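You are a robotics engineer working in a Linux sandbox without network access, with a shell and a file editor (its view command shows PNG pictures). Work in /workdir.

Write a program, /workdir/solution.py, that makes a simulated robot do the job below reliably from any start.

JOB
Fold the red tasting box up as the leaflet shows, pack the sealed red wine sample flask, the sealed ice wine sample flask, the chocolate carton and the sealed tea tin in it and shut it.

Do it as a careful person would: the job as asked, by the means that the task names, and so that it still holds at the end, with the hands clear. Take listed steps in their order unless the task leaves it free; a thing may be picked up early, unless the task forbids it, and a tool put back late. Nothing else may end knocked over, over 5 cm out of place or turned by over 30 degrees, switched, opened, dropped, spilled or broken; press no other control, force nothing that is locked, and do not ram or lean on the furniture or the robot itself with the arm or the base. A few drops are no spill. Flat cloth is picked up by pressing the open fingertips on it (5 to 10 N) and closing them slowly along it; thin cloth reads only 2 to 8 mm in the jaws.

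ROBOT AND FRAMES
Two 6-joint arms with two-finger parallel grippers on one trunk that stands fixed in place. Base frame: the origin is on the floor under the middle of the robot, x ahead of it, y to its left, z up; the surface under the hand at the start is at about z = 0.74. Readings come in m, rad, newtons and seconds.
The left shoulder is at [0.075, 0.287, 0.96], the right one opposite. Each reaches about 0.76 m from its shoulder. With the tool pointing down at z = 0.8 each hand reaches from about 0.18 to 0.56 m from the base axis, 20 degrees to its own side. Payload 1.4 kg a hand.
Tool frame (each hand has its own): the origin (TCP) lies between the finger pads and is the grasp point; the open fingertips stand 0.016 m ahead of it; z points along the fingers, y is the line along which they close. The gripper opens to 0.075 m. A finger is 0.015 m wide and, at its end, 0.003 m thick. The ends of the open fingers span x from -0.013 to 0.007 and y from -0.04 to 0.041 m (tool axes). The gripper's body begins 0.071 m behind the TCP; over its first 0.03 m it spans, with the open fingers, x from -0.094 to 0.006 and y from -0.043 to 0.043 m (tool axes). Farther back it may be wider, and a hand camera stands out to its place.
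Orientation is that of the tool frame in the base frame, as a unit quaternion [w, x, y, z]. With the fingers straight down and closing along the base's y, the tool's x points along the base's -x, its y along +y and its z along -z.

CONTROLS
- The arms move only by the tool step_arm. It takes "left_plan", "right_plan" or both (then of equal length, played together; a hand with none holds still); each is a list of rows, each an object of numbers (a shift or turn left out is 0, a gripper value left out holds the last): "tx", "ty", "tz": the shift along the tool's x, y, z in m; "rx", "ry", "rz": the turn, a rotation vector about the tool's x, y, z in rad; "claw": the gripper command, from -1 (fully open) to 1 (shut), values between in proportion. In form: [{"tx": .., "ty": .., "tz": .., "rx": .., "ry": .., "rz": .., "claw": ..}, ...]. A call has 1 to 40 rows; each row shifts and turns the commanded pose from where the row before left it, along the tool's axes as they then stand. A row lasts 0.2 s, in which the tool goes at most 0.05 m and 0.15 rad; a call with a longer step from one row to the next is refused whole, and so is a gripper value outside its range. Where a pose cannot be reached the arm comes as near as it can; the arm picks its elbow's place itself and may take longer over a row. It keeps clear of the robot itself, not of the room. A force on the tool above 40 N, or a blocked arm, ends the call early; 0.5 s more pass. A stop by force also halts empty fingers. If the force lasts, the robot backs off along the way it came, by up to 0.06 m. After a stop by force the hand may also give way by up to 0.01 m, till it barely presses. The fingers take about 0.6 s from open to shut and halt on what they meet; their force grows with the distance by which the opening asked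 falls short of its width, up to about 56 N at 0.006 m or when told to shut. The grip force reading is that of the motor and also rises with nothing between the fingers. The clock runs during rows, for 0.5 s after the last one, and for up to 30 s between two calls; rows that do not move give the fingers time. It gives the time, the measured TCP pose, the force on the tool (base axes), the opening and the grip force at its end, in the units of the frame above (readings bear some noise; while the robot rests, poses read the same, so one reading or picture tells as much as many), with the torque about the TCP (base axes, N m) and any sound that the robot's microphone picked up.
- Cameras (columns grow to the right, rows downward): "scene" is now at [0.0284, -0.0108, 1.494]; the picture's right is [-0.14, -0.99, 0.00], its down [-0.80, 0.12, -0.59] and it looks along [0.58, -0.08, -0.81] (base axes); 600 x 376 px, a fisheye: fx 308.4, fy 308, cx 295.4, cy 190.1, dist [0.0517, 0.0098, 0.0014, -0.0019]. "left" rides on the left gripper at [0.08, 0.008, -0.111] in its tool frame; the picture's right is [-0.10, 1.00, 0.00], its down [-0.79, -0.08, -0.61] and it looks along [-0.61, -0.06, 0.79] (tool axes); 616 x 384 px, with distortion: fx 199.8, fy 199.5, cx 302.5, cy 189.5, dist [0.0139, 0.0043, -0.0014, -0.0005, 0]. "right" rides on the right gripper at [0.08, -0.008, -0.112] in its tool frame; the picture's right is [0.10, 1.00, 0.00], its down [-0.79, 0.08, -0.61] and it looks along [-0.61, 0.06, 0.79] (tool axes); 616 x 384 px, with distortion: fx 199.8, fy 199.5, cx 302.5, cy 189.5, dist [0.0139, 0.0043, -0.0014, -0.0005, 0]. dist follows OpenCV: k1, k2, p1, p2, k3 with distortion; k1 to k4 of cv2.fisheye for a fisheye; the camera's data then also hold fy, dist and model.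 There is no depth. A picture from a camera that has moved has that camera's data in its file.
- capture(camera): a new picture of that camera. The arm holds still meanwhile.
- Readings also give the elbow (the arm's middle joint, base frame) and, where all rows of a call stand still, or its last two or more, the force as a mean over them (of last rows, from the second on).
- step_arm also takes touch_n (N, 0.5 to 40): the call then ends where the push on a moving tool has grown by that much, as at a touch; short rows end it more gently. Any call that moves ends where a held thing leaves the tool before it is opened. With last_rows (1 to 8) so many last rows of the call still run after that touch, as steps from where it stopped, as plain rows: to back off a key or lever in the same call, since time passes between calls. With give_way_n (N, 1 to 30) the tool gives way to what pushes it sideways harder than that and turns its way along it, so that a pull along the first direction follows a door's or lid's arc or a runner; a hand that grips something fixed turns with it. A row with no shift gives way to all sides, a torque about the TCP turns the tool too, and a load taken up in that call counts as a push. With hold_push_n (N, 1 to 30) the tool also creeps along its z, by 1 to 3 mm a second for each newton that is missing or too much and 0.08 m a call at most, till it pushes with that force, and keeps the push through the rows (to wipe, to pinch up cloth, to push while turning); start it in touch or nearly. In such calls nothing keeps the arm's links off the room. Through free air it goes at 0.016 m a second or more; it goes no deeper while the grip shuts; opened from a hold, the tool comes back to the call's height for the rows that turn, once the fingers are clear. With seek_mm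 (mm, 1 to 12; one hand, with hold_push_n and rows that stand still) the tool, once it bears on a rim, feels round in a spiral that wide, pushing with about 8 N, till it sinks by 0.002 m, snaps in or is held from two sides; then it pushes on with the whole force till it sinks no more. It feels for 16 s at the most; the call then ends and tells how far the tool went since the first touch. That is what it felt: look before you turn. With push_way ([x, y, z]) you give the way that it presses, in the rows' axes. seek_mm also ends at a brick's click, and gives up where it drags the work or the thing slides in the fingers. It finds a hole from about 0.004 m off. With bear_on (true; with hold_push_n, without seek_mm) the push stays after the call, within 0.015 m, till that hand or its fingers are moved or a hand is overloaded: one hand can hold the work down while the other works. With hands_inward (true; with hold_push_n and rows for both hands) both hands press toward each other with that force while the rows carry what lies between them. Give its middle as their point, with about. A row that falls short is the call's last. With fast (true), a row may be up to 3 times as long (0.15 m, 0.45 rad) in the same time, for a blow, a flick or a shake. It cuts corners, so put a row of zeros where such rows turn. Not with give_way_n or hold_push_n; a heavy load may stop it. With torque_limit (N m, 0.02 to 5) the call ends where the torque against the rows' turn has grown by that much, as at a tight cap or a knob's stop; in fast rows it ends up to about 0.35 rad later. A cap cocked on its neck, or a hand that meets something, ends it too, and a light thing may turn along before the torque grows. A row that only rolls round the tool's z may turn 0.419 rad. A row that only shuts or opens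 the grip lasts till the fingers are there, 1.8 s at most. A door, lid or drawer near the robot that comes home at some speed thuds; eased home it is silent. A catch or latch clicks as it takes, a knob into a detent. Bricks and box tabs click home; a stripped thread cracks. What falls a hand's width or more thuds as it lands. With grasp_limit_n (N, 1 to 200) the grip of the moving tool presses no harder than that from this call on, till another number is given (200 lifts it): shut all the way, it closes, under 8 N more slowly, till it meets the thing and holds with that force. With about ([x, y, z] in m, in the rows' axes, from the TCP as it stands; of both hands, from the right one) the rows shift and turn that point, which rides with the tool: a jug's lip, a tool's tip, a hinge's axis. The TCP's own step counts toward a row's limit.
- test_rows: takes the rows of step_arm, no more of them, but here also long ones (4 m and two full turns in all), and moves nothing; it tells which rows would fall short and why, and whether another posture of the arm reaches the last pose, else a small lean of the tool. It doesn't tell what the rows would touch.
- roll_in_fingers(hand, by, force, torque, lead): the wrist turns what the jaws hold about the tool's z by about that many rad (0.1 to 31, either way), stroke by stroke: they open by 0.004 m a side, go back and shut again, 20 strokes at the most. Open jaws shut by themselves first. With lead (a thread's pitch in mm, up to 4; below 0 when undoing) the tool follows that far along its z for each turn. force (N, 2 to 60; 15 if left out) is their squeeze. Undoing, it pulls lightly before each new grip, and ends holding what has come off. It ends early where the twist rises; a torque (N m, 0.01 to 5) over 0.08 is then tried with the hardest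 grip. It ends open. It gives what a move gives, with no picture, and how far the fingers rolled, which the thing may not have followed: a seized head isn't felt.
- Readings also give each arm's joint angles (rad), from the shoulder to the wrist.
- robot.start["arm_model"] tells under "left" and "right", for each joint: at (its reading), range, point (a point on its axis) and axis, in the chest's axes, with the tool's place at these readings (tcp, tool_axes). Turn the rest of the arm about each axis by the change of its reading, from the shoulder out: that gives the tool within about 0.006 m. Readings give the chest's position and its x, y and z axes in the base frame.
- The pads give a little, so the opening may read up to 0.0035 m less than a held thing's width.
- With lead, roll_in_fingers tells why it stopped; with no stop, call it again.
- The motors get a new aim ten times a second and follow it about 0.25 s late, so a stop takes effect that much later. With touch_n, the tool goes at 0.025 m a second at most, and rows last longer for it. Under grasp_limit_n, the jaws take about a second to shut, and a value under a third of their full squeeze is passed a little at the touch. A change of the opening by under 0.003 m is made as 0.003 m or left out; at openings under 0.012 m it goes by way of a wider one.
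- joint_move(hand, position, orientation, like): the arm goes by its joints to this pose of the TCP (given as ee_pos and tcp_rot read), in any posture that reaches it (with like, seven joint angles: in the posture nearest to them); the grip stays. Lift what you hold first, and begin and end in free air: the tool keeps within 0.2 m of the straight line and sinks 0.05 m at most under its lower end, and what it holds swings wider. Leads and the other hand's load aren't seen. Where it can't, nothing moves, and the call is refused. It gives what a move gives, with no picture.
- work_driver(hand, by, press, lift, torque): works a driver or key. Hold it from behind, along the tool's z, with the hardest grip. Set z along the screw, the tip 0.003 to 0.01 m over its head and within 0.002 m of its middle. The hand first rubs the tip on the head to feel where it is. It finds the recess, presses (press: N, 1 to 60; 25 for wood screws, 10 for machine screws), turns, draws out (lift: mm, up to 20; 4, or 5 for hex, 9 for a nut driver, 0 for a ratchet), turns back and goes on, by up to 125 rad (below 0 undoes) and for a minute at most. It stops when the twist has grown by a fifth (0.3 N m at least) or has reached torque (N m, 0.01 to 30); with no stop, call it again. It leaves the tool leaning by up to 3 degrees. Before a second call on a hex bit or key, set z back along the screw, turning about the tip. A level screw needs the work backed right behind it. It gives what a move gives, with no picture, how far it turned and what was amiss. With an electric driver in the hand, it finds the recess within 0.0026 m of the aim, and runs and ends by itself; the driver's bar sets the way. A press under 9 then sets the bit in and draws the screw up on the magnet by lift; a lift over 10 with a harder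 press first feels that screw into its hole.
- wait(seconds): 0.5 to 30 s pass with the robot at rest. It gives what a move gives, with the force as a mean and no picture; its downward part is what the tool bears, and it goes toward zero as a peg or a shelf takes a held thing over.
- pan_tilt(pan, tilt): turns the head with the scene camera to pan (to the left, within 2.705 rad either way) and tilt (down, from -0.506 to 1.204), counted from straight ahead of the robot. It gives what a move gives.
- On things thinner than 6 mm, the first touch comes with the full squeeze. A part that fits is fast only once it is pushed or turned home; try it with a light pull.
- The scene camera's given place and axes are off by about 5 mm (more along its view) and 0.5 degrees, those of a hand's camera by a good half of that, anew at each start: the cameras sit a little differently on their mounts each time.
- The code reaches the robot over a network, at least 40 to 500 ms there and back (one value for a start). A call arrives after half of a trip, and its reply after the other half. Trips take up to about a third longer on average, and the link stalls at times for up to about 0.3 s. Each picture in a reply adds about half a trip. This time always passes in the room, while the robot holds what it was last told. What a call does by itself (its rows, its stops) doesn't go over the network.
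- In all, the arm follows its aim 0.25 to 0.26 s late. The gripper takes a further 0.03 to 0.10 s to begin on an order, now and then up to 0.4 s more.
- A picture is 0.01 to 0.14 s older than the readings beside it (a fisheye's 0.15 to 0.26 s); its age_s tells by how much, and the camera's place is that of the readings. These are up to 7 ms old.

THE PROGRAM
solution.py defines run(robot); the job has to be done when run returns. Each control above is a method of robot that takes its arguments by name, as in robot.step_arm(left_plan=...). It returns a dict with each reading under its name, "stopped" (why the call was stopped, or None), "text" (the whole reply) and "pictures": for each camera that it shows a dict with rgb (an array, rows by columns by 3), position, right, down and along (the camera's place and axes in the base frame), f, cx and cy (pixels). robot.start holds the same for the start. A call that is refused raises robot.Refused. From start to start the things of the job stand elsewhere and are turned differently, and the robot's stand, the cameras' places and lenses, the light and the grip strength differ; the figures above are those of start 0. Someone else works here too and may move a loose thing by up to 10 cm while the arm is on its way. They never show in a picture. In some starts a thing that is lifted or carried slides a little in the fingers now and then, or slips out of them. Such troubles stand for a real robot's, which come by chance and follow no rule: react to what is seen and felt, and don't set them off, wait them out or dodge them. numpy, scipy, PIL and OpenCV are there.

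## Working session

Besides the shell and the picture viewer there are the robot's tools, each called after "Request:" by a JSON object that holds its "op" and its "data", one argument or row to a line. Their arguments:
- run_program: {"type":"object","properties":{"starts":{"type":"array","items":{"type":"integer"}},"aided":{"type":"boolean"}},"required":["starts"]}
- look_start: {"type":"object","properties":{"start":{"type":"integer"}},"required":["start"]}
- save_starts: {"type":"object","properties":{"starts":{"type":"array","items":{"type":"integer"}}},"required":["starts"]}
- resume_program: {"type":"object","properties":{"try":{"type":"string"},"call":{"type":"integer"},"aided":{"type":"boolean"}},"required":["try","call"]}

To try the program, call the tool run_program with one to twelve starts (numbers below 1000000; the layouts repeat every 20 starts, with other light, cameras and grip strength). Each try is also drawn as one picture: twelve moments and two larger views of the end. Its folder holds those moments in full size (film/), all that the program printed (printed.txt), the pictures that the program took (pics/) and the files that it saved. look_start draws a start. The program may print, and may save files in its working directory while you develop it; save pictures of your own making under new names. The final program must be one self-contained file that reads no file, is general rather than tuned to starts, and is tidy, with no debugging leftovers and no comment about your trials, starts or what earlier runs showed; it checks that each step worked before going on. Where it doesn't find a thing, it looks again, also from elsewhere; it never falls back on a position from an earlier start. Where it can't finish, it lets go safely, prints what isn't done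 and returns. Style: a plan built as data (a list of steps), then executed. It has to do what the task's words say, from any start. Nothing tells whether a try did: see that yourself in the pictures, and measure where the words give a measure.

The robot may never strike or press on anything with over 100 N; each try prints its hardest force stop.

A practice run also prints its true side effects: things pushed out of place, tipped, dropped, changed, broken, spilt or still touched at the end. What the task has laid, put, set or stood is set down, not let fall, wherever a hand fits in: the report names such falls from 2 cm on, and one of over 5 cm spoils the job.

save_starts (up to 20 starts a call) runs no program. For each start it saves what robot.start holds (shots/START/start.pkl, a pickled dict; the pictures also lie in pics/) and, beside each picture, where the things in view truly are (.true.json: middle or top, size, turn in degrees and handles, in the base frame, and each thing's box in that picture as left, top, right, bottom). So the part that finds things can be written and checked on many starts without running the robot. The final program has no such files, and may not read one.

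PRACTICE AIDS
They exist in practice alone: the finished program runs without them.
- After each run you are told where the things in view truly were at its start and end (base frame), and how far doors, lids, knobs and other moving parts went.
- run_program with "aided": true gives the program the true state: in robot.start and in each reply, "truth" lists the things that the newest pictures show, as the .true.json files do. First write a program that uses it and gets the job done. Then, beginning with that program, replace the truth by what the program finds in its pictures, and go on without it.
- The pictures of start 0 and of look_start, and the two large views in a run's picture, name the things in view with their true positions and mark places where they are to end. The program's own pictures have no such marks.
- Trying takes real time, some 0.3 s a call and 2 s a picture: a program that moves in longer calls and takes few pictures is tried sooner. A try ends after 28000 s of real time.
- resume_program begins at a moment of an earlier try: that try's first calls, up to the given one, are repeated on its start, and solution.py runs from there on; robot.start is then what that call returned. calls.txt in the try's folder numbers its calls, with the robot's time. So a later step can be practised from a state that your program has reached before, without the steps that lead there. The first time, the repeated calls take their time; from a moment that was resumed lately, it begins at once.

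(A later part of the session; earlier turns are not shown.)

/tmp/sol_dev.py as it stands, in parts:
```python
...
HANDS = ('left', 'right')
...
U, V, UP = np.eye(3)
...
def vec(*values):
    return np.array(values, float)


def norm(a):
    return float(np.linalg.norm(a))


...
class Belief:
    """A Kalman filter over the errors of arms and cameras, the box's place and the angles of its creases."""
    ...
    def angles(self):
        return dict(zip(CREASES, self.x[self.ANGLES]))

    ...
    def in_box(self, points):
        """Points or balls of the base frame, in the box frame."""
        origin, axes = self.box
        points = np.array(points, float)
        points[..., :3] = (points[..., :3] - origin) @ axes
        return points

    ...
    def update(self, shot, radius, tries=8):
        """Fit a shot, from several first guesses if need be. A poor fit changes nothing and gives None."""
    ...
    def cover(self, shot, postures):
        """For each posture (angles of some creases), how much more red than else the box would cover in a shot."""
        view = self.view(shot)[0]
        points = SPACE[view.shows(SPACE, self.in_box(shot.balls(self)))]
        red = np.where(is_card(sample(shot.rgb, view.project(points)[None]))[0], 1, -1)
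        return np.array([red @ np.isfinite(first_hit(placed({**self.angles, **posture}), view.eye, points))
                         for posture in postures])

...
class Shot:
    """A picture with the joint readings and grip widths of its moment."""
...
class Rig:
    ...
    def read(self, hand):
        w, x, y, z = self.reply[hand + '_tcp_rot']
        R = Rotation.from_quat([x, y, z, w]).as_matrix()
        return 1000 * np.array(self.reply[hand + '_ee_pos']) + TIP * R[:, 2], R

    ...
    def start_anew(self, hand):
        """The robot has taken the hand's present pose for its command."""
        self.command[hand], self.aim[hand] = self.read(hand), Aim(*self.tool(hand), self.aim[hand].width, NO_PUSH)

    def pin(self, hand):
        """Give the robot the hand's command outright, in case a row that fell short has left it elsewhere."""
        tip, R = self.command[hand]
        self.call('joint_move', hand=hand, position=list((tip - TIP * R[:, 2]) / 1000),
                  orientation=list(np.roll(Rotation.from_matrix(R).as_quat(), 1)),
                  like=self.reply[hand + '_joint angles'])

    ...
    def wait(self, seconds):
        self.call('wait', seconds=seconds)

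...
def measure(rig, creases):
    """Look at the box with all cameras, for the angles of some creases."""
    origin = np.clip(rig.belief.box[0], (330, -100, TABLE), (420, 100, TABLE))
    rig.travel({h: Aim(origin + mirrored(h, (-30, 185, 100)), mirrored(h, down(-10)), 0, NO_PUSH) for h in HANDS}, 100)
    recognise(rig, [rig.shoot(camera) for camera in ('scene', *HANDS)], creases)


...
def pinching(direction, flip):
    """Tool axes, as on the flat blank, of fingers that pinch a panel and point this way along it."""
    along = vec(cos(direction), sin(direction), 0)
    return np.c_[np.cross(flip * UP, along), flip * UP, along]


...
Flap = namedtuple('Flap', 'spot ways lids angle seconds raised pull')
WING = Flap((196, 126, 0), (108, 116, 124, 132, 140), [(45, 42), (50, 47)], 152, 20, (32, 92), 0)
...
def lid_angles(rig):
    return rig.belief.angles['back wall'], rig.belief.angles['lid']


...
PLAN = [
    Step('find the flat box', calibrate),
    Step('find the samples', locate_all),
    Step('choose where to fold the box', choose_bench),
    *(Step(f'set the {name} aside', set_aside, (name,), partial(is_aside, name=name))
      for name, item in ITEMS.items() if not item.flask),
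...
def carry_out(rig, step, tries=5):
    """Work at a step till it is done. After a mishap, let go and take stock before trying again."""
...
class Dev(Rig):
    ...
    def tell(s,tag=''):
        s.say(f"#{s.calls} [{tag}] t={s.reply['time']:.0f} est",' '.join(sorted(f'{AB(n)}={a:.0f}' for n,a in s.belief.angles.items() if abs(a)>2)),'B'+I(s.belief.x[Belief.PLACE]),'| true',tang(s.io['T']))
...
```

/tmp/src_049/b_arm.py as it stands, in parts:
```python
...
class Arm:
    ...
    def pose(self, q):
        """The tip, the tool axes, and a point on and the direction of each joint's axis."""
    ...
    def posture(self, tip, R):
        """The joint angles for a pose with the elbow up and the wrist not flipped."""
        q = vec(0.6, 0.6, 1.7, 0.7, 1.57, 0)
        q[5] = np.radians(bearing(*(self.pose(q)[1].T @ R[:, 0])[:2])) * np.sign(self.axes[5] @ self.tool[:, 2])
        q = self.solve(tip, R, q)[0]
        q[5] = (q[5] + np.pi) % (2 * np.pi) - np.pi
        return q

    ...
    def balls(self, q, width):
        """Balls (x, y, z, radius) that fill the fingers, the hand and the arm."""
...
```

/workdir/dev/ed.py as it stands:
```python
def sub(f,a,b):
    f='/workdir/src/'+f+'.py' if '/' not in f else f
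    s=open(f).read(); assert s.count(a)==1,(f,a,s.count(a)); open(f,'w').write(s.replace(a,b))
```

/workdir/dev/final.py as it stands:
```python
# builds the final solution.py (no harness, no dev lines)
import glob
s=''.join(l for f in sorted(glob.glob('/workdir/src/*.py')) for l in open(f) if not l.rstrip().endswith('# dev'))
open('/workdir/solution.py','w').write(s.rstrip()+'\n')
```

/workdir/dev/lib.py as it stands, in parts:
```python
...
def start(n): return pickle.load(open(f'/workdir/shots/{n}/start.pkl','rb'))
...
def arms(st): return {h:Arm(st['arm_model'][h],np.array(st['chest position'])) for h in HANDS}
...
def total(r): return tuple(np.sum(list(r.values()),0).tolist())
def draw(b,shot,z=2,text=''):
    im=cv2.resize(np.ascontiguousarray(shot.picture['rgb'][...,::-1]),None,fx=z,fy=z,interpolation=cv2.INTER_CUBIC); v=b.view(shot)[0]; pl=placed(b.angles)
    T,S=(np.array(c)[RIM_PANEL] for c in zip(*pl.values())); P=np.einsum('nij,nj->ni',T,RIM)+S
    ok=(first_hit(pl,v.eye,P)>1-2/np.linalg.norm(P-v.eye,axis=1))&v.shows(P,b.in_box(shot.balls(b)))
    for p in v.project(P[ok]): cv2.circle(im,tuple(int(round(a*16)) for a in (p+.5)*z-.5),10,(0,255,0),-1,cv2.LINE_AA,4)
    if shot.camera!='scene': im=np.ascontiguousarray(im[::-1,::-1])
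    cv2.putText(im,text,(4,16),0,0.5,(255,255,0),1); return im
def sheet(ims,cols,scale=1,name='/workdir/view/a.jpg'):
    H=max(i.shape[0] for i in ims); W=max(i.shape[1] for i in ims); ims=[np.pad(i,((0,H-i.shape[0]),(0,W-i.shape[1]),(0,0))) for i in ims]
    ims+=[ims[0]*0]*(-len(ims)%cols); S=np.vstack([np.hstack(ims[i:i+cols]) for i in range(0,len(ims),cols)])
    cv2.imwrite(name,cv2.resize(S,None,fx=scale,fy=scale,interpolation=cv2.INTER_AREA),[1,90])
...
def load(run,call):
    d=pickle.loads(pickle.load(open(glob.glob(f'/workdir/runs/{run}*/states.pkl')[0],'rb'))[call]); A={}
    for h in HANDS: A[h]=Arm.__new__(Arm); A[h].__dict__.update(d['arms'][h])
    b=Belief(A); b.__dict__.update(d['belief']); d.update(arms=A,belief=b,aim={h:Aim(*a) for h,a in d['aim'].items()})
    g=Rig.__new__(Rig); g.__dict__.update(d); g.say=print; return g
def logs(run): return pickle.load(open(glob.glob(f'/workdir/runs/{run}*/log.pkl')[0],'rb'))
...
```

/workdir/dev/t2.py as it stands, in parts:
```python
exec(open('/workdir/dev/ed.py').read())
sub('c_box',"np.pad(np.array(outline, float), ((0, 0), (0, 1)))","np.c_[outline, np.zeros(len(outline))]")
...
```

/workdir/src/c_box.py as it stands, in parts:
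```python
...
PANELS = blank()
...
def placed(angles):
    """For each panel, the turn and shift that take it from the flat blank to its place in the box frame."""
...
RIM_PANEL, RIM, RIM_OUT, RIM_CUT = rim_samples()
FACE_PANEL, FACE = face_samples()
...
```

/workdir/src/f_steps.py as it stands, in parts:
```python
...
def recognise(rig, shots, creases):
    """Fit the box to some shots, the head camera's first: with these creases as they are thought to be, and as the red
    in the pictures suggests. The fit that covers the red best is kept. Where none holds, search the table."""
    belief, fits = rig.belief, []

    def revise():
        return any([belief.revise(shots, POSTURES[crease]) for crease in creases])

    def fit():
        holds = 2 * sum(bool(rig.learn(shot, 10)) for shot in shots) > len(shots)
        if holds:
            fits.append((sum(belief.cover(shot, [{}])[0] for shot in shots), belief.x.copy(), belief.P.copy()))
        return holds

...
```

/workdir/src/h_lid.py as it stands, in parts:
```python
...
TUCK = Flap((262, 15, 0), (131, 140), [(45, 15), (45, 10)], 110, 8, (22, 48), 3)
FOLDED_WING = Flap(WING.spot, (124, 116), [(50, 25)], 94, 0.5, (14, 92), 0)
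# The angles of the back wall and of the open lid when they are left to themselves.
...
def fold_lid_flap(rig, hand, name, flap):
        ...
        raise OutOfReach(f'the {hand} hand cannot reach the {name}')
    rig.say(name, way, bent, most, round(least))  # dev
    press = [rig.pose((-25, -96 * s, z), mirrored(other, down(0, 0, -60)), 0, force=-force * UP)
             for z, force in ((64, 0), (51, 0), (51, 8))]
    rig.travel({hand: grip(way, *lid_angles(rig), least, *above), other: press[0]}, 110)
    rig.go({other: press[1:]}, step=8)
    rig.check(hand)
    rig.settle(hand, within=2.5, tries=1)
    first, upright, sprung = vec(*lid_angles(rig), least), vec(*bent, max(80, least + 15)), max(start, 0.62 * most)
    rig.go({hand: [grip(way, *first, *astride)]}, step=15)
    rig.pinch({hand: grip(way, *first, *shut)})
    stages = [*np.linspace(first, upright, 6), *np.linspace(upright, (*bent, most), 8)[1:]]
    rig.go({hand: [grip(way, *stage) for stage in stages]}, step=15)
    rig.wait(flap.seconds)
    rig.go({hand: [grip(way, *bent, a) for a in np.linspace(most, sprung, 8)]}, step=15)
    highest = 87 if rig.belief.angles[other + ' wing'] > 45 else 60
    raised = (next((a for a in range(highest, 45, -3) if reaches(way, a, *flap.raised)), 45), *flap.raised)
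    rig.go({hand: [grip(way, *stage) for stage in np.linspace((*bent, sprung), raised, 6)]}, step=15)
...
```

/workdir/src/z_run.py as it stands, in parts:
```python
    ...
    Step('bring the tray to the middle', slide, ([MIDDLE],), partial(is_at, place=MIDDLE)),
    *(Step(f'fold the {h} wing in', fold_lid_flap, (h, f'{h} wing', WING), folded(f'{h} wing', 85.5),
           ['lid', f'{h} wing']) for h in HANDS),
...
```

```bash
cd /workdir && cat > /tmp/m1.py <<'EOF'
exec(open('/workdir/dev/lib.py').read())
ims=[]
for run,call in (('058_start153',409),('058_start133',408)):
    L=logs(run); k=[i for i,l in enumerate(L) if l['call']==call][0]
    b=Belief(arms(start(13))); b.x=L[k]['xm'].copy(); b.P=L[k]['Pm'].copy()
    f=lambda: {n:round(b.angles[n]) for n in ('back wall','lid','tuck','left wing','right wing')}
    print(run,f())
    for l in L[k-2:k+1]:
        sh=Shot(*l['shot']); c=b.update(sh,10); print(sh.camera,f(),c and total(c),c and {n:c[n] for n in ('back wall','lid','tuck','left wing','right wing')})
        ims.append(draw(b,sh,1.6 if sh.camera!='scene' else 1.6,sh.camera))
sheet(ims,2,0.8)
EOF
python3 /tmp/m1.py
```

```text
058_start153 {'back wall': 42, 'lid': 22, 'tuck': 63, 'left wing': 85, 'right wing': 88}
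scene {'back wall': 40, 'lid': 14, 'tuck': 63, 'left wing': 85, 'right wing': 88} (313, 259) {'back wall': (14, 14), 'lid': (69, 54), 'tuck': (0, 0), 'left wing': (0, 0), 'right wing': (0, 0)}
left {'back wall': 50, 'lid': 4, 'tuck': 73, 'left wing': 85, 'right wing': 87} (362, 269) {'back wall': (8, 4), 'lid': (2, 0), 'tuck': (29, 4), 'left wing': (0, 0), 'right wing': (36, 17)}
right {'back wall': 50, 'lid': 4, 'tuck': 73, 'left wing': 82, 'right wing': 87} (324, 223) {'back wall': (7, 3), 'lid': (2, 0), 'tuck': (21, 4), 'left wing': (36, 23), 'right wing': (0, 0)}
058_start133 {'back wall': 42, 'lid': 22, 'tuck': 64, 'left wing': 85, 'right wing': 88}
scene {'back wall': 41, 'lid': 15, 'tuck': 64, 'left wing': 85, 'right wing': 88} (336, 268) {'back wall': (14, 14), 'lid': (67, 57), 'tuck': (0, 0), 'left wing': (0, 0), 'right wing': (0, 0)}
left {'back wall': 44, 'lid': 12, 'tuck': 64, 'left wing': 85, 'right wing': 88} (311, 233) {'back wall': (9, 4), 'lid': (2, 0), 'tuck': (27, 17), 'left wing': (0, 0), 'right wing': (36, 23)}
right {'back wall': 43, 'lid': 13, 'tuck': 63, 'left wing': 82, 'right wing': 88} (306, 229) {'back wall': (6, 2), 'lid': (2, 0), 'tuck': (7, 0), 'left wing': (36, 24), 'right wing': (0, 0)}
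```

View /workdir/view/a.jpg

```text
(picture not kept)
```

```bash
cd /workdir; cat > /tmp/m2.py <<'EOF'
exec(open('/workdir/dev/lib.py').read())
K=('back wall','lid','tuck','left wing','right wing')
for run in sum((runs(n) for n in sys.argv[1:]),[]):
    L=logs(run); b=Belief(arms(start(int(run.split('start')[1])%20)))
    for k,l in enumerate(L):
        if 'tuck' not in l.get('measure',()) or l['shot'][0]!='right': continue
        sh=[Shot(*m['shot']) for m in L[k-2:k+1]]; o=[]
        for order in ((0,1,2),(2,1,0)):
            b.x=l['xm'].copy(); b.P=l['Pm'].copy(); cs=[b.update(sh[i],10) for i in order]
            o.append(' '.join(f'{b.angles[n]:.0f}' for n in K)+f" n{sum(map(bool,cs))} c{sum(b.cover(s,[{}])[0] for s in sh)}")
        print(run[:3],run.split('start')[1],l['call'],'true',' '.join(f"{l['A'].get(n,(0,))[0]:.0f}" for n in K),'|',' | '.join(o),flush=True)
EOF
export OMP_NUM_THREADS=1 OPENBLAS_NUM_THREADS=1; (python3 /tmp/m2.py 050 058 > /tmp/m2a.txt &  python3 /tmp/m2.py 051 056 > /tmp/m2b.txt; wait); cat /tmp/m2a.txt /tmp/m2b.txt
```

```text
050 41 377 true 39 23 62 90 90 | 38 23 62 88 87 n3 c2599 | 38 24 62 88 87 n3 c2626
050 41 400 true 88 93 87 90 89 | 88 91 90 88 87 n3 c2022 | 88 91 90 88 87 n3 c2021
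050 42 409 true 41 20 64 90 90 | 40 21 64 88 87 n3 c2569 | 40 21 64 88 87 n3 c2577
050 42 432 true 90 93 88 90 90 | 91 88 90 88 87 n3 c2032 | 91 89 90 88 87 n3 c1992
050 43 382 true 40 20 64 90 91 | 40 19 65 88 89 n3 c2698 | 40 20 64 88 89 n3 c2688
050 43 405 true 90 92 88 90 90 | 91 89 90 88 89 n3 c2000 | 91 89 90 88 89 n3 c1979
050 44 343 true 36 18 -1 87 90 | 35 20 -1 85 89 n3 c3017 | 35 20 -1 85 89 n3 c3060
050 44 360 true 40 20 64 87 90 | 42 17 66 85 89 n3 c2792 | 40 20 64 85 89 n3 c2787
050 44 383 true 88 92 88 88 90 | 88 91 88 85 89 n3 c2017 | 89 91 90 85 89 n3 c2037
050 50 397 true 35 22 64 89 91 | 39 23 64 86 88 n3 c2552 | 39 23 64 86 88 n3 c2557
050 50 420 true 88 91 88 89 91 | 88 91 89 86 88 n3 c2015 | 89 91 90 86 88 n3 c2040
050 52 361 true 41 21 63 91 90 | 41 21 63 89 89 n3 c2786 | 41 21 63 89 89 n3 c2800
050 52 384 true 88 94 86 91 90 | 89 91 92 89 89 n3 c1965 | 89 91 87 89 89 n3 c1985
050 53 376 true 41 24 62 90 90 | 39 24 63 88 89 n3 c2759 | 38 24 62 88 88 n3 c2791
050 53 399 true 90 93 87 90 90 | 90 89 90 88 89 n3 c2019 | 91 89 90 88 89 n3 c1999
058 121 410 true 34 22 64 91 89 | 39 22 64 89 88 n3 c2525 | 39 23 64 89 88 n3 c2495
058 121 426 true 34 24 63 88 89 | 38 21 64 84 88 n3 c2463 | 36 24 63 85 88 n3 c2480
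058 121 449 true 88 93 87 88 89 | 88 91 87 81 90 n3 c1946 | 88 91 86 88 91 n3 c1964
058 133 391 true 32 24 63 90 90 | 38 24 63 88 88 n3 c2666 | 38 24 63 88 88 n3 c2652
058 133 408 true 32 25 58 87 90 | 43 13 63 82 88 n3 c2700 | 37 25 58 85 88 n3 c2749
058 133 431 true 88 92 87 88 90 | 89 91 88 81 91 n3 c1857 | 89 91 93 88 92 n3 c1884
058 134 382 true 41 18 64 87 90 | 42 14 66 85 89 n3 c2635 | 40 18 64 85 89 n3 c2677
058 134 398 true 37 20 64 84 90 | 45 4 69 81 89 n3 c2595 | 37 20 64 82 89 n3 c2665
058 134 421 true 88 94 86 88 90 | 89 91 77 81 91 n3 c1985 | 89 91 90 85 93 n3 c2013
058 153 392 true 38 24 63 90 89 | 38 24 63 88 88 n3 c2908 | 38 24 63 88 88 n3 c2926
058 153 409 true 38 21 52 89 89 | 50 4 73 82 87 n3 c2963 | 40 22 53 86 87 n3 c3024
058 153 432 true 88 91 88 89 89 | 88 90 90 88 90 n3 c1991 | 88 91 90 90 91 n3 c1984
051 60 423 true 33 24 63 88 90 | 37 18 66 87 88 n3 c2595 | 33 25 63 87 88 n3 c2641
051 60 446 true 90 91 89 88 90 | 91 88 90 87 88 n3 c1984 | 91 89 90 87 88 n3 c1915
051 65 398 true 42 22 62 91 90 | 41 24 62 89 88 n3 c2672 | 41 23 62 89 88 n3 c2701
051 65 421 true 88 94 86 91 90 | 89 90 90 89 89 n3 c1931 | 89 91 90 89 89 n3 c1992
051 66 393 true 41 22 60 90 89 | 43 18 66 89 89 n3 c2792 | 41 22 60 89 89 n3 c2753
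051 66 416 true 89 92 88 90 89 | 90 89 90 89 89 n3 c1926 | 90 89 91 89 89 n3 c1898
051 67 372 true 43 19 62 87 90 | 44 17 64 86 88 n3 c2743 | 42 19 63 86 88 n3 c2788
051 67 395 true 90 92 88 88 90 | 91 88 80 86 88 n3 c1975 | 91 89 90 86 88 n3 c1880
051 68 421 true 42 20 63 90 91 | 41 20 63 87 88 n3 c2707 | 41 21 63 87 88 n3 c2745
051 68 443 true 90 93 88 90 91 | 91 88 90 87 89 n3 c2025 | 91 89 90 87 89 n3 c1950
051 71 389 true 40 23 61 91 89 | 40 24 61 89 87 n3 c2648 | 40 24 61 89 87 n3 c2675
051 71 412 true 90 93 88 91 88 | 91 88 79 89 87 n3 c1981 | 91 89 90 89 87 n3 c1949
051 74 423 true 40 20 63 91 89 | 43 16 65 89 88 n3 c2824 | 41 20 63 89 88 n3 c2904
051 74 446 true 90 92 88 91 89 | 90 89 79 89 88 n3 c1979 | 90 90 90 89 88 n3 c1995
051 75 452 true 40 20 62 90 90 | 41 19 63 88 88 n3 c2673 | 40 21 63 88 88 n3 c2703
051 75 475 true 88 94 86 90 90 | 88 91 77 88 88 n3 c2065 | 89 91 89 88 88 n3 c2061
051 76 354 true 42 20 63 91 90 | 41 20 64 89 88 n3 c2565 | 41 21 64 89 88 n3 c2543
051 76 377 true 89 94 86 91 90 | 89 90 90 89 88 n3 c1995 | 90 90 90 89 88 n3 c1976
051 77 404 true 41 21 62 90 82 | 46 13 69 89 87 n3 c2801 | 41 21 62 88 88 n3 c2789
051 78 364 true 42 21 63 90 90 | 41 20 63 88 87 n3 c2730 | 41 21 63 88 87 n3 c2735
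051 78 387 true 88 94 86 90 90 | 89 90 90 88 87 n3 c2042 | 89 90 90 88 87 n3 c2042
056 80 434 true 40 24 63 91 91 | 38 23 64 89 90 n3 c2771 | 38 24 64 89 90 n3 c2750
056 80 457 true 90 93 87 91 91 | 90 89 79 92 92 n3 c1971 | 90 89 90 93 93 n3 c1984
056 82 382 true 42 19 63 90 90 | 42 19 64 87 88 n3 c2806 | 42 20 64 87 88 n3 c2819
056 82 405 true 90 93 87 90 90 | 91 89 79 91 91 n3 c1871 | 91 89 90 91 92 n3 c1828
056 83 428 true 40 21 64 90 90 | 40 20 65 87 89 n3 c2641 | 39 21 64 87 89 n3 c2610
056 83 451 true 90 92 88 90 90 | 91 89 90 89 92 n3 c1976 | 91 89 90 90 92 n3 c1982
056 93 380 true 42 24 -7 90 90 | 40 26 -5 87 87 n3 c3213 | 40 26 -6 87 87 n3 c3223
056 93 397 true 39 25 62 90 90 | 37 27 62 87 88 n3 c2791 | 37 27 62 87 88 n3 c2786
056 93 420 true 88 94 85 89 90 | 89 91 88 90 90 n3 c1944 | 89 91 88 91 91 n3 c1928
```

```bash
cd /workdir; cat > /tmp/m3.py <<'EOF'
exec(open('/workdir/dev/lib.py').read())
R=[]
for run in sum((runs(n) for n in sys.argv[2:]),[]):
    L=logs(run); b=Belief(arms(start(int(run.split('start')[1])%20)))
    for k,l in enumerate(L):
        if not l.get('measure') or 'tuck' in l['measure'] or l['shot'][0]!='right': continue
        sh=[Shot(*m['shot']) for m in L[k-2:k+1]]; o=[]
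        for order in ((0,1,2),(2,1,0)):
            b.x=l['xm'].copy(); b.P=l['Pm'].copy(); cs=[b.update(sh[i],10) for i in order]
            o.append((b.angles,sum(map(bool,cs)),b.place))
        R.append((run,l['call'],l['measure'],l['A'],o))
pickle.dump(R,open(sys.argv[1],'wb'))
EOF
export OMP_NUM_THREADS=1 OPENBLAS_NUM_THREADS=1; (timeout 560 python3 /tmp/m3.py /tmp/m3a.pkl 050 058 &  timeout 560 python3 /tmp/m3.py /tmp/m3b.pkl 051 055 056; wait)
cat > /tmp/m4.py <<'EOF'
import pickle,numpy as np,collections
R=pickle.load(open('/tmp/m3a.pkl','rb'))+pickle.load(open('/tmp/m3b.pkl','rb')); E=collections.defaultdict(list)
for run,call,M,A,o in R:
    if min(o[0][1],o[1][1])<3 or np.abs(o[0][2]-o[1][2]).max()>1.5: print(run,call,M,o[0][1],o[1][1],o[0][2].round(),o[1][2].round()); continue
    for m in M:
        if m in A: E[m].append([x[0][m]-A[m][0] for x in o])
for m,e in E.items():
    e=np.array(e); print(m,len(e),'median',np.median(e,0).round(1),'p90',np.percentile(np.abs(e-np.median(e,0)),90,axis=0).round(1),'max',np.abs(e).max(0).round(1))
EOF
python3 /tmp/m4.py
```

```text
050_start54 230 ['inner wall', 'right side'] 1 3 [376.  -3.   2.] [375.  -3.   2.]
050_start54 249 ['inner wall', 'right side'] 1 3 [373.  -5.   3.] [374.  -5.   2.]
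055_start82 147 ['right back ear'] 3 3 [377. -47.   8.] [377. -48.   8.]
055_start83 169 ['right back ear'] 3 3 [ 362. -119.   13.] [ 362. -122.   14.]
055_start93 146 ['right back ear'] 3 3 [363. -73.  13.] [363. -75.  13.]
right side 71 median [0.1 0.4] p90 [0.5 0.7] max [1.  1.3]
left side 38 median [ 0.  -0.2] p90 [0.4 0.3] max [0.6 0.7]
left back ear 38 median [1.2 1.3] p90 [0.6 0.6] max [2.2 2.1]
left front ear 76 median [0.2 0.2] p90 [0.4 0.4] max [1.  1.1]
right back ear 56 median [1. 1.] p90 [0.5 0.6] max [1.5 1.6]
right front ear 66 median [0.2 0.3] p90 [0.4 0.3] max [0.9 0.6]
front wall 36 median [0.1 0.2] p90 [0.8 0.9] max [1. 1.]
inner wall 32 median [6. 6.] p90 [3.8 4.3] max [39.5 42.2]
back wall 30 median [-0.5 -0.4] p90 [0.3 0.3] max [1.1 0.9]
lid 85 median [0.3 0.2] p90 [1.7 1.3] max [3. 2.]
left wing 57 median [-1.3 -1.1] p90 [1.4 1.2] max [3.8 3.1]
right wing 28 median [-2.1 -2. ] p90 [1.2 1.4] max [3.6 3.8]
```

```bash
cd /workdir && cat > /tmp/ed3.py <<'EOF'
exec(open('/workdir/dev/ed.py').read())
sub('f_steps',"for shot in shots) > len(shots)","for shot in reversed(shots)) > len(shots)")
sub('f_steps','''    """Fit the box to some shots, the head camera's first: with these creases as they are thought to be, and as the red
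    in the pictures suggests. The fit that covers the red best is kept. Where none holds, search the table."""''',
'''    """Fit the box to a shot of the head camera and any closer ones: with these creases as they are thought to be, and
    as the red in the pictures suggests. The fit that covers the red best is kept. If none holds, search the table."""''')
sub('h_lid',"FOLDED_WING = Flap(WING.spot, (124, 116), [(50, 25)], 94, 0.5, (14, 92), 0)","FOLDED_WING = Flap((180, 126, 0), (108, 114), [(50, 20)], 100, 0.5, (8, 100), 0)")
sub('h_lid',"""    first, upright, sprung = vec(*lid_angles(rig), least), vec(*bent, max(80, least + 15)), max(start, 0.62 * most)
""","""    first, upright = vec(*lid_angles(rig), least), vec(*bent, max(80, least + 15))
    sprung = max(start + 5, 0.62 * most)
""")
EOF
python3 /tmp/ed3.py; sed -n 70,125p src/c_box.py | grep -n -A12 "def card_clearance"; grep -n -A8 "^FINGER" src/b_arm.py
cat > /tmp/m5.py <<'EOF'
exec(open('/workdir/dev/lib.py').read())
g=load('058_start153',392); s=1; hand='left'; name='left wing'
def grip(spot,way,back,lid,angle,width=0,away=0):
    R,shift=placed({'back wall':back,'lid':lid,name:angle})[name]
    return g.pose(R@vec(spot,126,0)+shift,R@pinching(-way,-1),width,away*UP)
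for spot,way in ((196,124),(180,114),(180,108),(180,100),(170,114)):
    o=[]
    for st in ((40,22,88,46,35),(40,22,88,46),(30,35,88,46,35),(20,40,88,46,35),(50,20,103),(87,8,100),(42,22,93,24,45)):
        a=grip(spot,way,*st); q,balls,free=g.posture(hand,a); B=g.belief.in_box(balls[0])
        R,shift=placed({'back wall':st[0],'lid':st[1],'tuck':65})['tuck']
        P=FACE[FACE_PANEL==list(PANELS).index('tuck')]; P=np.vstack([P,RIM[RIM_PANEL==list(PANELS).index('tuck')]])@R.T+shift
        o.append(f"{free:.0f}/{(np.linalg.norm(B[:,None,:3]-P,axis=2)-B[:,3:]).min():.0f}")
    print(spot,way,*o)
EOF
python3 /tmp/m5.py
```

```text
10:def card_clearance(angles, balls):
11-    """The gap between the card and some balls."""
12-    gaps = []
13-    for name, (R, shift) in placed(angles).items():
14-        flat = (balls[:, :3] - shift) @ R
15-        gaps.append(np.hypot(np.maximum(beyond(name, flat), 0), flat[:, 2]) - balls[:, 3])
16-    return np.min(gaps)
17-
18-
19-def rim_samples(spacing=4):
20-    """Points along the panels' outlines: panel, place, outward direction and whether the card is cut there."""
21-    samples = []
22-    for index, panel in enumerate(PANELS.values()):
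21:FINGER = finger_balls()
22-PALM = np.array([(x, y, -91, 14) for x in (-6, -31, -57, -82) for y in (-34, -11, 11, 34)]
23-                + [(-44, 0, -back, 30) for back in (120, 145, 170, 190)] + [(-82, 0, -115, 18)]
24-                + [(x, 0, -134, 7) for x in range(-10, 80, 12)] + [(88, 0, -135, 20)], float)
25-
26-
27-def clearance(one, other):
28-    """The gap between two arms, each given by its balls as they truly lie and as they are commanded."""
29-    return min((cdist(a[:, :3], b[:, :3]) - a[:, 3:] - b[:, 3]).min() for a, b in zip(one, other))
196 124 102/18 102/-1 102/18 102/18 102/-7 46/-5 102/23
180 114 102/35 102/5 102/35 102/35 102/1 54/2 102/40
180 108 102/43 102/13 102/43 102/43 102/8 60/9 102/48
180 100 102/53 102/23 102/53 102/53 102/19 -0/20 102/59
170 114 102/35 102/4 102/35 102/35 102/-0 56/1 102/41
```

```bash
cd /workdir && cat > /tmp/ed4.py <<'EOF'
exec(open('/workdir/dev/ed.py').read())
sub('h_lid',"(108, 114), [(50, 20)]","(108, 104), [(50, 20)]")
EOF
python3 /tmp/ed4.py; cat dev/mk.py
cat > dev/e14.py <<'EOF'
def main(g):
    g.reply=g.robot.start; g.wait(0.5)
    for h in HANDS: g.start_anew(h); g.pin(h)
    measure(g,['lid','tuck'])
    for p in PLAN[[p.purpose for p in PLAN].index('raise the back wall'):]:
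        carry_out(g,p,4)
    g.tell('END')
EOF
python3 dev/mk.py e14 058_start133 391
```

```text
# mk.py exp1,exp2 [RUN CALL]
import sys,pickle,glob
st=None
if len(sys.argv)>2: st=pickle.load(open(glob.glob(f'/workdir/runs/{sys.argv[2]}*/states.pkl')[0],'rb'))[int(sys.argv[3])]
rd=lambda n:open(f'/workdir/dev/{n}.py').read()
open('/workdir/solution.py','w').write(''.join(open(f).read() for f in sorted(glob.glob('/workdir/src/*.py')))+f'\nSTATE={st!r}\n'+rd('harness')+''.join(rd(n) for n in sys.argv[1].split(',')))
import shutil; shutil.copy('/workdir/solution.py','/tmp/sol_dev.py')
```

Request:
{"op": "resume_program", "data": {
  "try": "057_start133",
  "call": 469,
  "aided": true
}}

```text
start 133: the program ran to its end; ended at 1444 s after 231 calls; force stops 0; side effects: none; picture: runs/059_start133/film.png
truly, at the start (base frame, m): red tasting box middle [0.441, -0.067, 0.741], turned -57.0 degrees; sealed red wine sample flask middle [0.291, 0.151, 0.75], turned -84.0 degrees; red tasting box inside top [0.442, -0.066, 0.742], turned -57.0 degrees; sealed ice wine sample flask middle [0.463, 0.182, 0.75], turned -120.0 degrees; chocolate carton middle [0.388, -0.386, 0.75], turned -143.0 degrees; sealed tea tin middle [0.483, -0.329, 0.751], turned 63.0 degrees; red tasting box inner wall middle [0.318, -0.146, 0.741], turned to -0.0 degrees (shut 90.0, open 0.0); red tasting box wall top middle [0.341, -0.131, 0.741], turned to -0.0 degrees (shut 90.0, open 0.0); red tasting box front wall middle [0.365, -0.116, 0.741], turned to -0.0 degrees (shut 90.0, open 0.0); red tasting box right front ear middle [0.436, -0.227, 0.741], turned to -0.0 degrees (shut 90.0, open 0.0); red tasting box left front ear middle [0.293, -0.005,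 0.741], turned to -0.0 degrees (shut 90.0, open 0.0); red tasting box left side middle [0.37, 0.044, 0.741], turned to 0.0 degrees (shut 90.0, open 0.0); red tasting box right side middle [0.513, -0.178, 0.741], turned to 0.0 degrees (shut 90.0, open 0.0); red tasting box left back ear middle [0.446, 0.093, 0.741], turned to 0.0 degrees (shut 90.0, open 0.0); red tasting box back wall middle [0.518, -0.018, 0.741], turned to -0.0 degrees (shut 90.0, open 0.0); red tasting box right back ear middle [0.588, -0.129, 0.741], turned to 0.0 degrees (shut 90.0, open 0.0)
truly, at the end (base frame, m): red tasting box middle [0.327, 0.0, 0.741], turned -87.0 degrees; sealed red wine sample flask middle [0.324, 0.072, 0.752], turned -89.0 degrees; red tasting box inside top [0.328, 0.0, 0.742], turned -87.0 degrees; sealed ice wine sample flask middle [0.33, 0.019, 0.752], turned -86.0 degrees; chocolate carton middle [0.311, -0.055, 0.752], turned 3.0 degrees; sealed tea tin middle [0.365, -0.041, 0.753], turned 67.0 degrees; red tasting box left side middle [0.321, 0.106, 0.767], turned to 89.3 degrees (shut 90.0, open 0.0); red tasting box right side middle [0.332, -0.105, 0.767], turned to 91.2 degrees (shut 90.0, open 0.0); red tasting box left front ear middle [0.26, 0.074, 0.767], turned to 89.6 degrees (shut 90.0, open 0.0); red tasting box left back ear middle [0.386, 0.082, 0.767], turned to 87.4 degrees (shut 90.0, open 0.0); red tasting box left lid wing middle [0.448, 0.109, 0.833], turned to 90.8 degrees (shut 90.0, open 0.0); red tasting box right back ear middle [0.394, -0.074, 0.766], turned to 88.3 degrees (shut 90.0, open 0.0); red tasting box right lid wing middle [0.459, -0.096, 0.833], turned to 89.8 degrees (shut 90.0, open 0.0); red tasting box wall top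 middle [0.264, -0.003, 0.793], turned to 91.4 degrees (shut 90.0, open 0.0); red tasting box front wall middle [0.262, -0.003, 0.767], turned to 89.5 degrees (shut 90.0, open 0.0); red tasting box back wall middle [0.414, 0.005, 0.755], turned to 31.2 degrees (shut 90.0, open 0.0)
truly, parts that move: red tasting box inner wall turns from 90 (shut) to 0 (open) degrees: -0 at the start, -0 to 106.3 on the way, 87.8 at the end; red tasting box wall top turns from 90 (shut) to 0 (open) degrees: -0 at the start, -0 to 102.6 on the way, 91.4 at the end; red tasting box front wall turns from 90 (shut) to 0 (open) degrees: -0 at the start, -0 to 90.5 on the way, 89.5 at the end; red tasting box right front ear turns from 90 (shut) to 0 (open) degrees: -0 at the start, -5.5 to 150.6 on the way, 89.6 at the end; red tasting box left front ear turns from 90 (shut) to 0 (open) degrees: -0 at the start, -4.9 to 151 on the way, 89.6 at the end; red tasting box left side turns from 90 (shut) to 0 (open) degrees: 0 at the start, 0 to 140 on the way, 89.3 at the end; red tasting box right side turns from 90 (shut) to 0 (open) degrees: 0 at the start, 0 to 140.3 on the way, 91.2 at the end; red tasting box left back ear turns from 90 (shut) to 0 (open) degrees: 0 at the start, -4.8 to 149.6 on the way, 87.4 at the end
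```

```bash
cd /workdir && python3 dev/final.py; grep -v '^OFF' runs/059_start133/out.txt | sed -E 's/(FW|IW|LFE|RFE|WT)=[0-9]+ //g; s/fold_lid_flap/flf/' | cut -c1-165 | head -75; grep -E "MISHAP|==|drawn" runs/059_start133/out.txt | cut -c1-60 | tail -30
```

```text
#398 REVISED BW 38->30 L 24->36
#398 [lid,tuck] t=1008 est BW=30 L=34 LBE=88 LS=91 LW=88 RBE=90 RS=90 RW=88 T=63 B339,0,-3 | true LBE=88 LS=89 LW=91 RBE=85 RS=89 RW=90 B332,0,741,-4,0
== #398 raise the back wall 
left wing 108 (50, 20) 100.0 88
#400 flf r -24,-95,49 e 1,1,-2 F -2,0,8 w0 | L=33 LBE=88 LS=89 LW=91 RBE=85 RS=90 B332,1,741,-4,0
#403 flf l 116,103,94 e -1,0,1 F -1,2,0 w46 | L=33 LBE=88 LW=91 RBE=85 RS=90 T=63 B332,1,741,-4,0
#404 pinch l 116,104,94 e -1,1,1 F -1,0,1 w1 | L=33 LBE=87 LW=88 RBE=85 RS=90 T=63 B333,0,741,-4,0
#405 flf l 99,98,108 e 1,0,0 F 1,-1,0 w1 | L=23 LBE=87 LW=100 RBE=87 RS=90 T=63 B333,0,741,-4,0
#407 flf l 98,100,108 e 0,-1,0 F 4,-3,-2 w1 | L=22 LBE=87 LW=94 RBE=87 RS=90 T=63 B333,0,741,-4,0
#408 flf l 41,99,114 e 2,1,1 F 1,0,2 w1 | L=19 LBE=89 LS=89 LW=99 RBE=89 RS=90 RW=90 T=63 B330,1,741,-3,0
#410 flf l 105,104,101 e -4,3,-2 F -3,2,0 w1 | L=26 LBE=88 LW=93 RBE=86 RS=90 T=63 B330,1,741,-3,0
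#411 flf l 78,97,134 e 1,-2,0 F 1,-1,0 w24 | L=27 LBE=88 LW=91 RBE=86 RS=90 T=63 B330,1,741,-3,0
#415 [lid,tuck] t=1046 est BW=30 L=27 LBE=88 LS=91 LW=88 RBE=90 RS=90 RW=88 T=63 B336,0,-2 | true LBE=88 LS=89 LW=91 RBE=85 RS=89 RW=90 B329,0,741,-3,0
== #415 raise the back wall 1
left wing 108 (50, 20) 100.0 88
#417 flf r -22,-96,48 e 3,0,-3 F -1,0,8 w0 | L=27 LBE=88 LW=91 RBE=85 RS=89 T=63 B329,0,741,-3,0
#420 flf l 121,104,91 e -3,1,-2 F -3,1,0 w46 | L=27 LBE=88 LW=91 RBE=85 RS=89 T=63 B329,0,741,-3,0
#421 pinch l 123,103,92 e -1,1,-1 F 0,0,0 w1 | L=27 LBE=87 LW=89 RBE=85 RS=89 T=63 B330,0,741,-3,0
#422 flf l 99,99,106 e 2,2,-2 F 0,-2,0 w1 | L=23 LBE=87 LW=101 RBE=87 RS=89 T=63 B330,0,741,-3,0
#424 flf l 99,102,106 e 1,1,-2 F 0,-1,-2 w1 | L=22 LBE=87 LW=94 RBE=87 RS=89 T=63 B330,0,741,-3,0
#425 flf l 39,102,112 e 1,4,-1 F 2,0,0 w1 | L=20 LBE=89 LS=89 LW=98 RBE=89 RS=89 RW=90 T=63 B325,1,741,0,0
#427 flf l 106,105,98 e -3,4,-5 F -3,3,0 w1 | L=27 LBE=88 LW=93 RBE=87 RS=90 T=63 B326,0,741,-1,0
#428 flf l 78,97,132 e 0,-1,-2 F 1,-1,0 w24 | L=27 LBE=88 LW=91 RBE=86 RS=90 T=63 B326,0,741,-1,0
#432 [lid,tuck] t=1082 est BW=31 L=27 LBE=88 LS=91 LW=88 RBE=90 RS=90 RW=88 T=63 B333,0,0 | true LBE=88 LS=89 LW=91 RBE=85 RS=89 RW=90 B326,-1,741,-1,0
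== #432 raise the back wall 2
left wing 108 (50, 20) 100.0 88
#434 flf r -24,-96,49 e 1,0,-2 F -2,-1,10 w0 | L=27 LBE=88 LW=91 RBE=85 RS=89 T=63 B326,-1,741,-1,0
#436 flf l 120,104,92 e -3,1,-1 F -1,2,0 w46 | L=27 LBE=88 LW=91 RBE=85 RS=89 T=63 B326,0,741,-1,0
#437 pinch l 120,104,91 e -3,1,-2 F -2,1,0 w1 | L=27 LBE=87 LW=89 RBE=85 RS=89 T=63 B326,0,741,-1,0
#438 flf l 97,99,104 e -1,1,-4 F 1,-1,-1 w1 | L=23 LBE=87 LS=89 LW=100 RBE=87 RS=89 T=63 B326,0,741,-1,0
#440 flf l 97,102,105 e -1,1,-3 F 1,-2,0 w1 | L=22 LBE=87 LS=89 LW=94 RBE=87 RS=89 B326,0,741,-1,0
#441 flf l 38,101,110 e 0,3,-3 F 1,0,1 w1 | L=21 LBE=89 LS=89 LW=98 RBE=89 RS=90 RW=90 B322,1,741,1,0
#443 flf l 105,104,98 e -5,3,-5 F -2,2,0 w1 | L=26 LBE=87 LW=93 RBE=87 RS=90 T=63 B324,0,741,0,0
#444 flf l 79,99,132 e 2,1,-2 F 1,-1,-1 w24 | L=27 LBE=87 LW=91 RBE=87 RS=90 T=63 B324,0,741,0,0
#448 [lid,tuck] t=1117 est BW=30 L=28 LBE=88 LS=91 LW=89 RBE=90 RS=90 RW=88 T=63 B330,-1,1 | true LBE=87 LS=89 LW=91 RBE=85 RS=90 RW=90 B324,-1,741,0,0
== #448 spread the sides 
#451 spread_sides l -22,91,76 e -2,0,-4 F 0,1,0 w0 r -23,-91,77 e -3,0,-3 F -1,-3,-1 w0 | LBE=87 LS=89 LW=91 RBE=85 RS=89 RW=90 B324,-1,741,0,0
== #451 shut the lid 
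#454 shut_lid l 161,7,98 e -1,-3,2 F 0,-1,2 w75 | BW=27 L=30 LBE=87 LS=89 LW=91 RBE=85 RS=89 RW=90 T=66 B324,-1,741,0,0
#456 descend l -23,3,125 e 20,-7,9 F 1,2,3 w75 r -14,-202,129 e 1,-2,-1 F 0,0,0 w74 | BW=62 L=56 LBE=90 LS=89 LW=91 RW=90 T=57 B292,-8,741,0,0
#457 look right FAILED
#458 look left FAILED
#460 [drawn] t=1142 est BW=67 L=51 LBE=88 LS=91 LW=89 RBE=90 RS=90 RW=88 T=63 B300,-8,1 | true BW=62 L=56 LS=89 LW=91 RS=89 RW=90 T=57 B292,-8,741,0,0
#461 shut_lid l -6,19,197 e 3,3,-8 F -1,0,-1 w75 | L=34 LS=89 LW=90 RBE=85 RS=89 RW=90 T=57 B280,-2,741,5,0
#461 MISHAP the lid does not come over freely
#462 let_go l -5,19,196 e 2,1,-2 F 1,1,1 w75 r 18,-196,128 e -1,0,-1 F -2,0,0 w74 | L=34 LS=89 LW=90 RBE=85 RS=89 RW=90 T=57 B280,-2,741,5,0
#465 pinned l -5,19,195 e 1,1,-3 F -1,-1,0 w75 r 19,-197,129 e 0,-1,0 F -1,0,-1 w74 | L=34 LS=89 LW=90 RBE=85 RS=89 RW=90 T=57 B280,-2,741,5,0
#467 REVISED BW 48->30 L 28->42
#467 REVISED LW 89->72
#467 REVISED LW 72->92
#467 [lid,tuck,left wing,right wing] t=1154 est BW=33 L=31 LBE=88 LS=91 LW=92 RBE=90 RS=90 RW=88 T=63 B288,-1,5 | true LBE=88 LS=89 LW=90 RBE=85 RS=89 RW=90 T=57 B28
#471 [lid,tuck,left wing,right wing] t=1160 est BW=29 L=35 LBE=88 LS=91 LW=89 RBE=90 RS=90 RW=88 T=58 B286,-2,5 | true LBE=88 LS=89 LW=90 RBE=85 RS=89 RW=90 B280,-2,
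== #471 bring the tray to the middle 
#474 slide r 2,-106,34 e 2,0,2 F 0,-1,1 w24 | BW=30 L=34 LBE=88 RBE=85 RS=89 RW=90 B280,-2,741,5,0
#476 pinch r -1,-106,31 e -1,0,-1 F 0,0,0 w1 | BW=29 L=34 LBE=88 RBE=86 RS=90 RW=90 B280,-3,741,5,0
#477 slide r 41,-109,31 e -3,-1,-3 F -2,-1,-2 w1 | BW=27 L=34 LBE=87 RBE=86 RS=90 RW=90 B329,-1,741,1,0
#479 slide r 44,-108,83 e -1,0,-3 F -1,0,-2 w20 | BW=27 L=34 RBE=86 RS=90 RW=90 T=57 B334,-1,741,0,0
#480 [slid] t=1175 est BW=29 L=36 LBE=88 LS=91 LW=89 RBE=90 RS=90 RW=87 T=57 B341,-2,0 | true BW=27 L=34 LBE=87 RBE=86 RS=90 RW=90 T=57 B334,-1,741,0,0
== #480 raise the back wall 
left wing 108 (50, 20) 100.0 89
#482 flf r -22,-98,50 e 3,-2,-1 F -1,0,10 w0 | L=34 LBE=87 LS=89 LW=90 RBE=86 RS=90 T=57 B334,-1,741,0,0
#484 flf l 113,105,90 e -3,3,-2 F -2,0,-1 w46 | L=34 LBE=87 LS=89 LW=90 RBE=86 RS=90 T=57 B334,-1,741,0,0
#485 pinch l 113,104,89 e -4,2,-3 F -1,-1,0 w1 | L=34 LBE=87 LS=89 LW=89 RBE=86 RS=90 T=57 B333,-1,741,0,0
#486 flf l 97,100,103 e -1,2,-5 F 1,-2,-1 w1 | L=22 LBE=87 LS=89 LW=100 RBE=88 RS=90 T=57 B333,-1,741,0,0
#488 flf l 97,102,103 e -1,2,-5 F 0,-1,0 w1 | L=22 LBE=87 LS=89 LW=94 RBE=87 RS=90 T=57 B333,-1,741,0,0
#489 flf l 40,103,108 e 1,5,-5 F 1,-1,0 w1 | L=21 LBE=88 LS=89 LW=98 RBE=89 RS=90 RW=90 T=57 B329,0,741,2,0
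#491 flf l 104,105,95 e -5,5,-7 F -2,2,-1 w1 | L=25 LBE=87 LS=89 LW=93 RBE=87 RS=90 T=57 B331,-1,741,2,0
#492 flf l 79,98,131 e 2,1,-3 F 1,-1,-1 w24 | L=26 LBE=87 LS=89 LW=91 RBE=87 RS=90 T=57 B331,-1,741,2,0
#496 [lid,tuck] t=1208 est BW=31 L=27 LBE=88 LS=91 LW=89 RBE=90 RS=90 RW=87 T=57 B337,-1,2 | true LBE=87 LS=89 LW=91 RBE=86 RS=90 RW=90 B331,-1,741,1,0
== #496 raise the back wall 1
left wing 108 (50, 20) 100.0 89
#498 flf r -23,-98,49 e 2,-2,-2 F 0,-1,10 w0 | L=26 LBE=87 LW=91 RBE=86 RS=90 T=57 B331,-1,741,2,0
#501 flf l 121,103,94 e -2,1,0 F -3,2,0 w46 | L=26 LBE=87 LS=89 LW=91 RBE=87 RS=90 T=57 B331,-1,741,2,0
#502 pinch l 123,104,94 e -1,1,0 F 0,0,0 w1 | L=26 LBE=87 LS=89 LW=90 RBE=87 RS=90 T=57 B331,-1,741,1,0
#503 flf l 98,97,106 e 0,0,-2 F 0,1,0 w1 | L=23 LBE=87 LS=89 LW=101 RBE=88 RS=90 T=57 B331,-1,741,2,0
== #398 raise the back wall 
== #415 raise the back wall 1
== #432 raise the back wall 2
== #448 spread the sides 
== #451 shut the lid 
#460 [drawn] t=1142 est BW=67 FW=89 IW=102 L=51 LBE=88 LFE=9
#461 MISHAP the lid does not come over freely
== #471 bring the tray to the middle 
== #480 raise the back wall 
== #496 raise the back wall 1
#513 MISHAP 2 tries did not do it
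== #523 bring the tray to the middle 
== #531 raise the back wall 
== #547 raise the back wall 1
#563 MISHAP 2 tries did not do it
== #573 bring the tray to the middle 
== #580 raise the back wall 
== #596 raise the back wall 1
#612 MISHAP 2 tries did not do it
```

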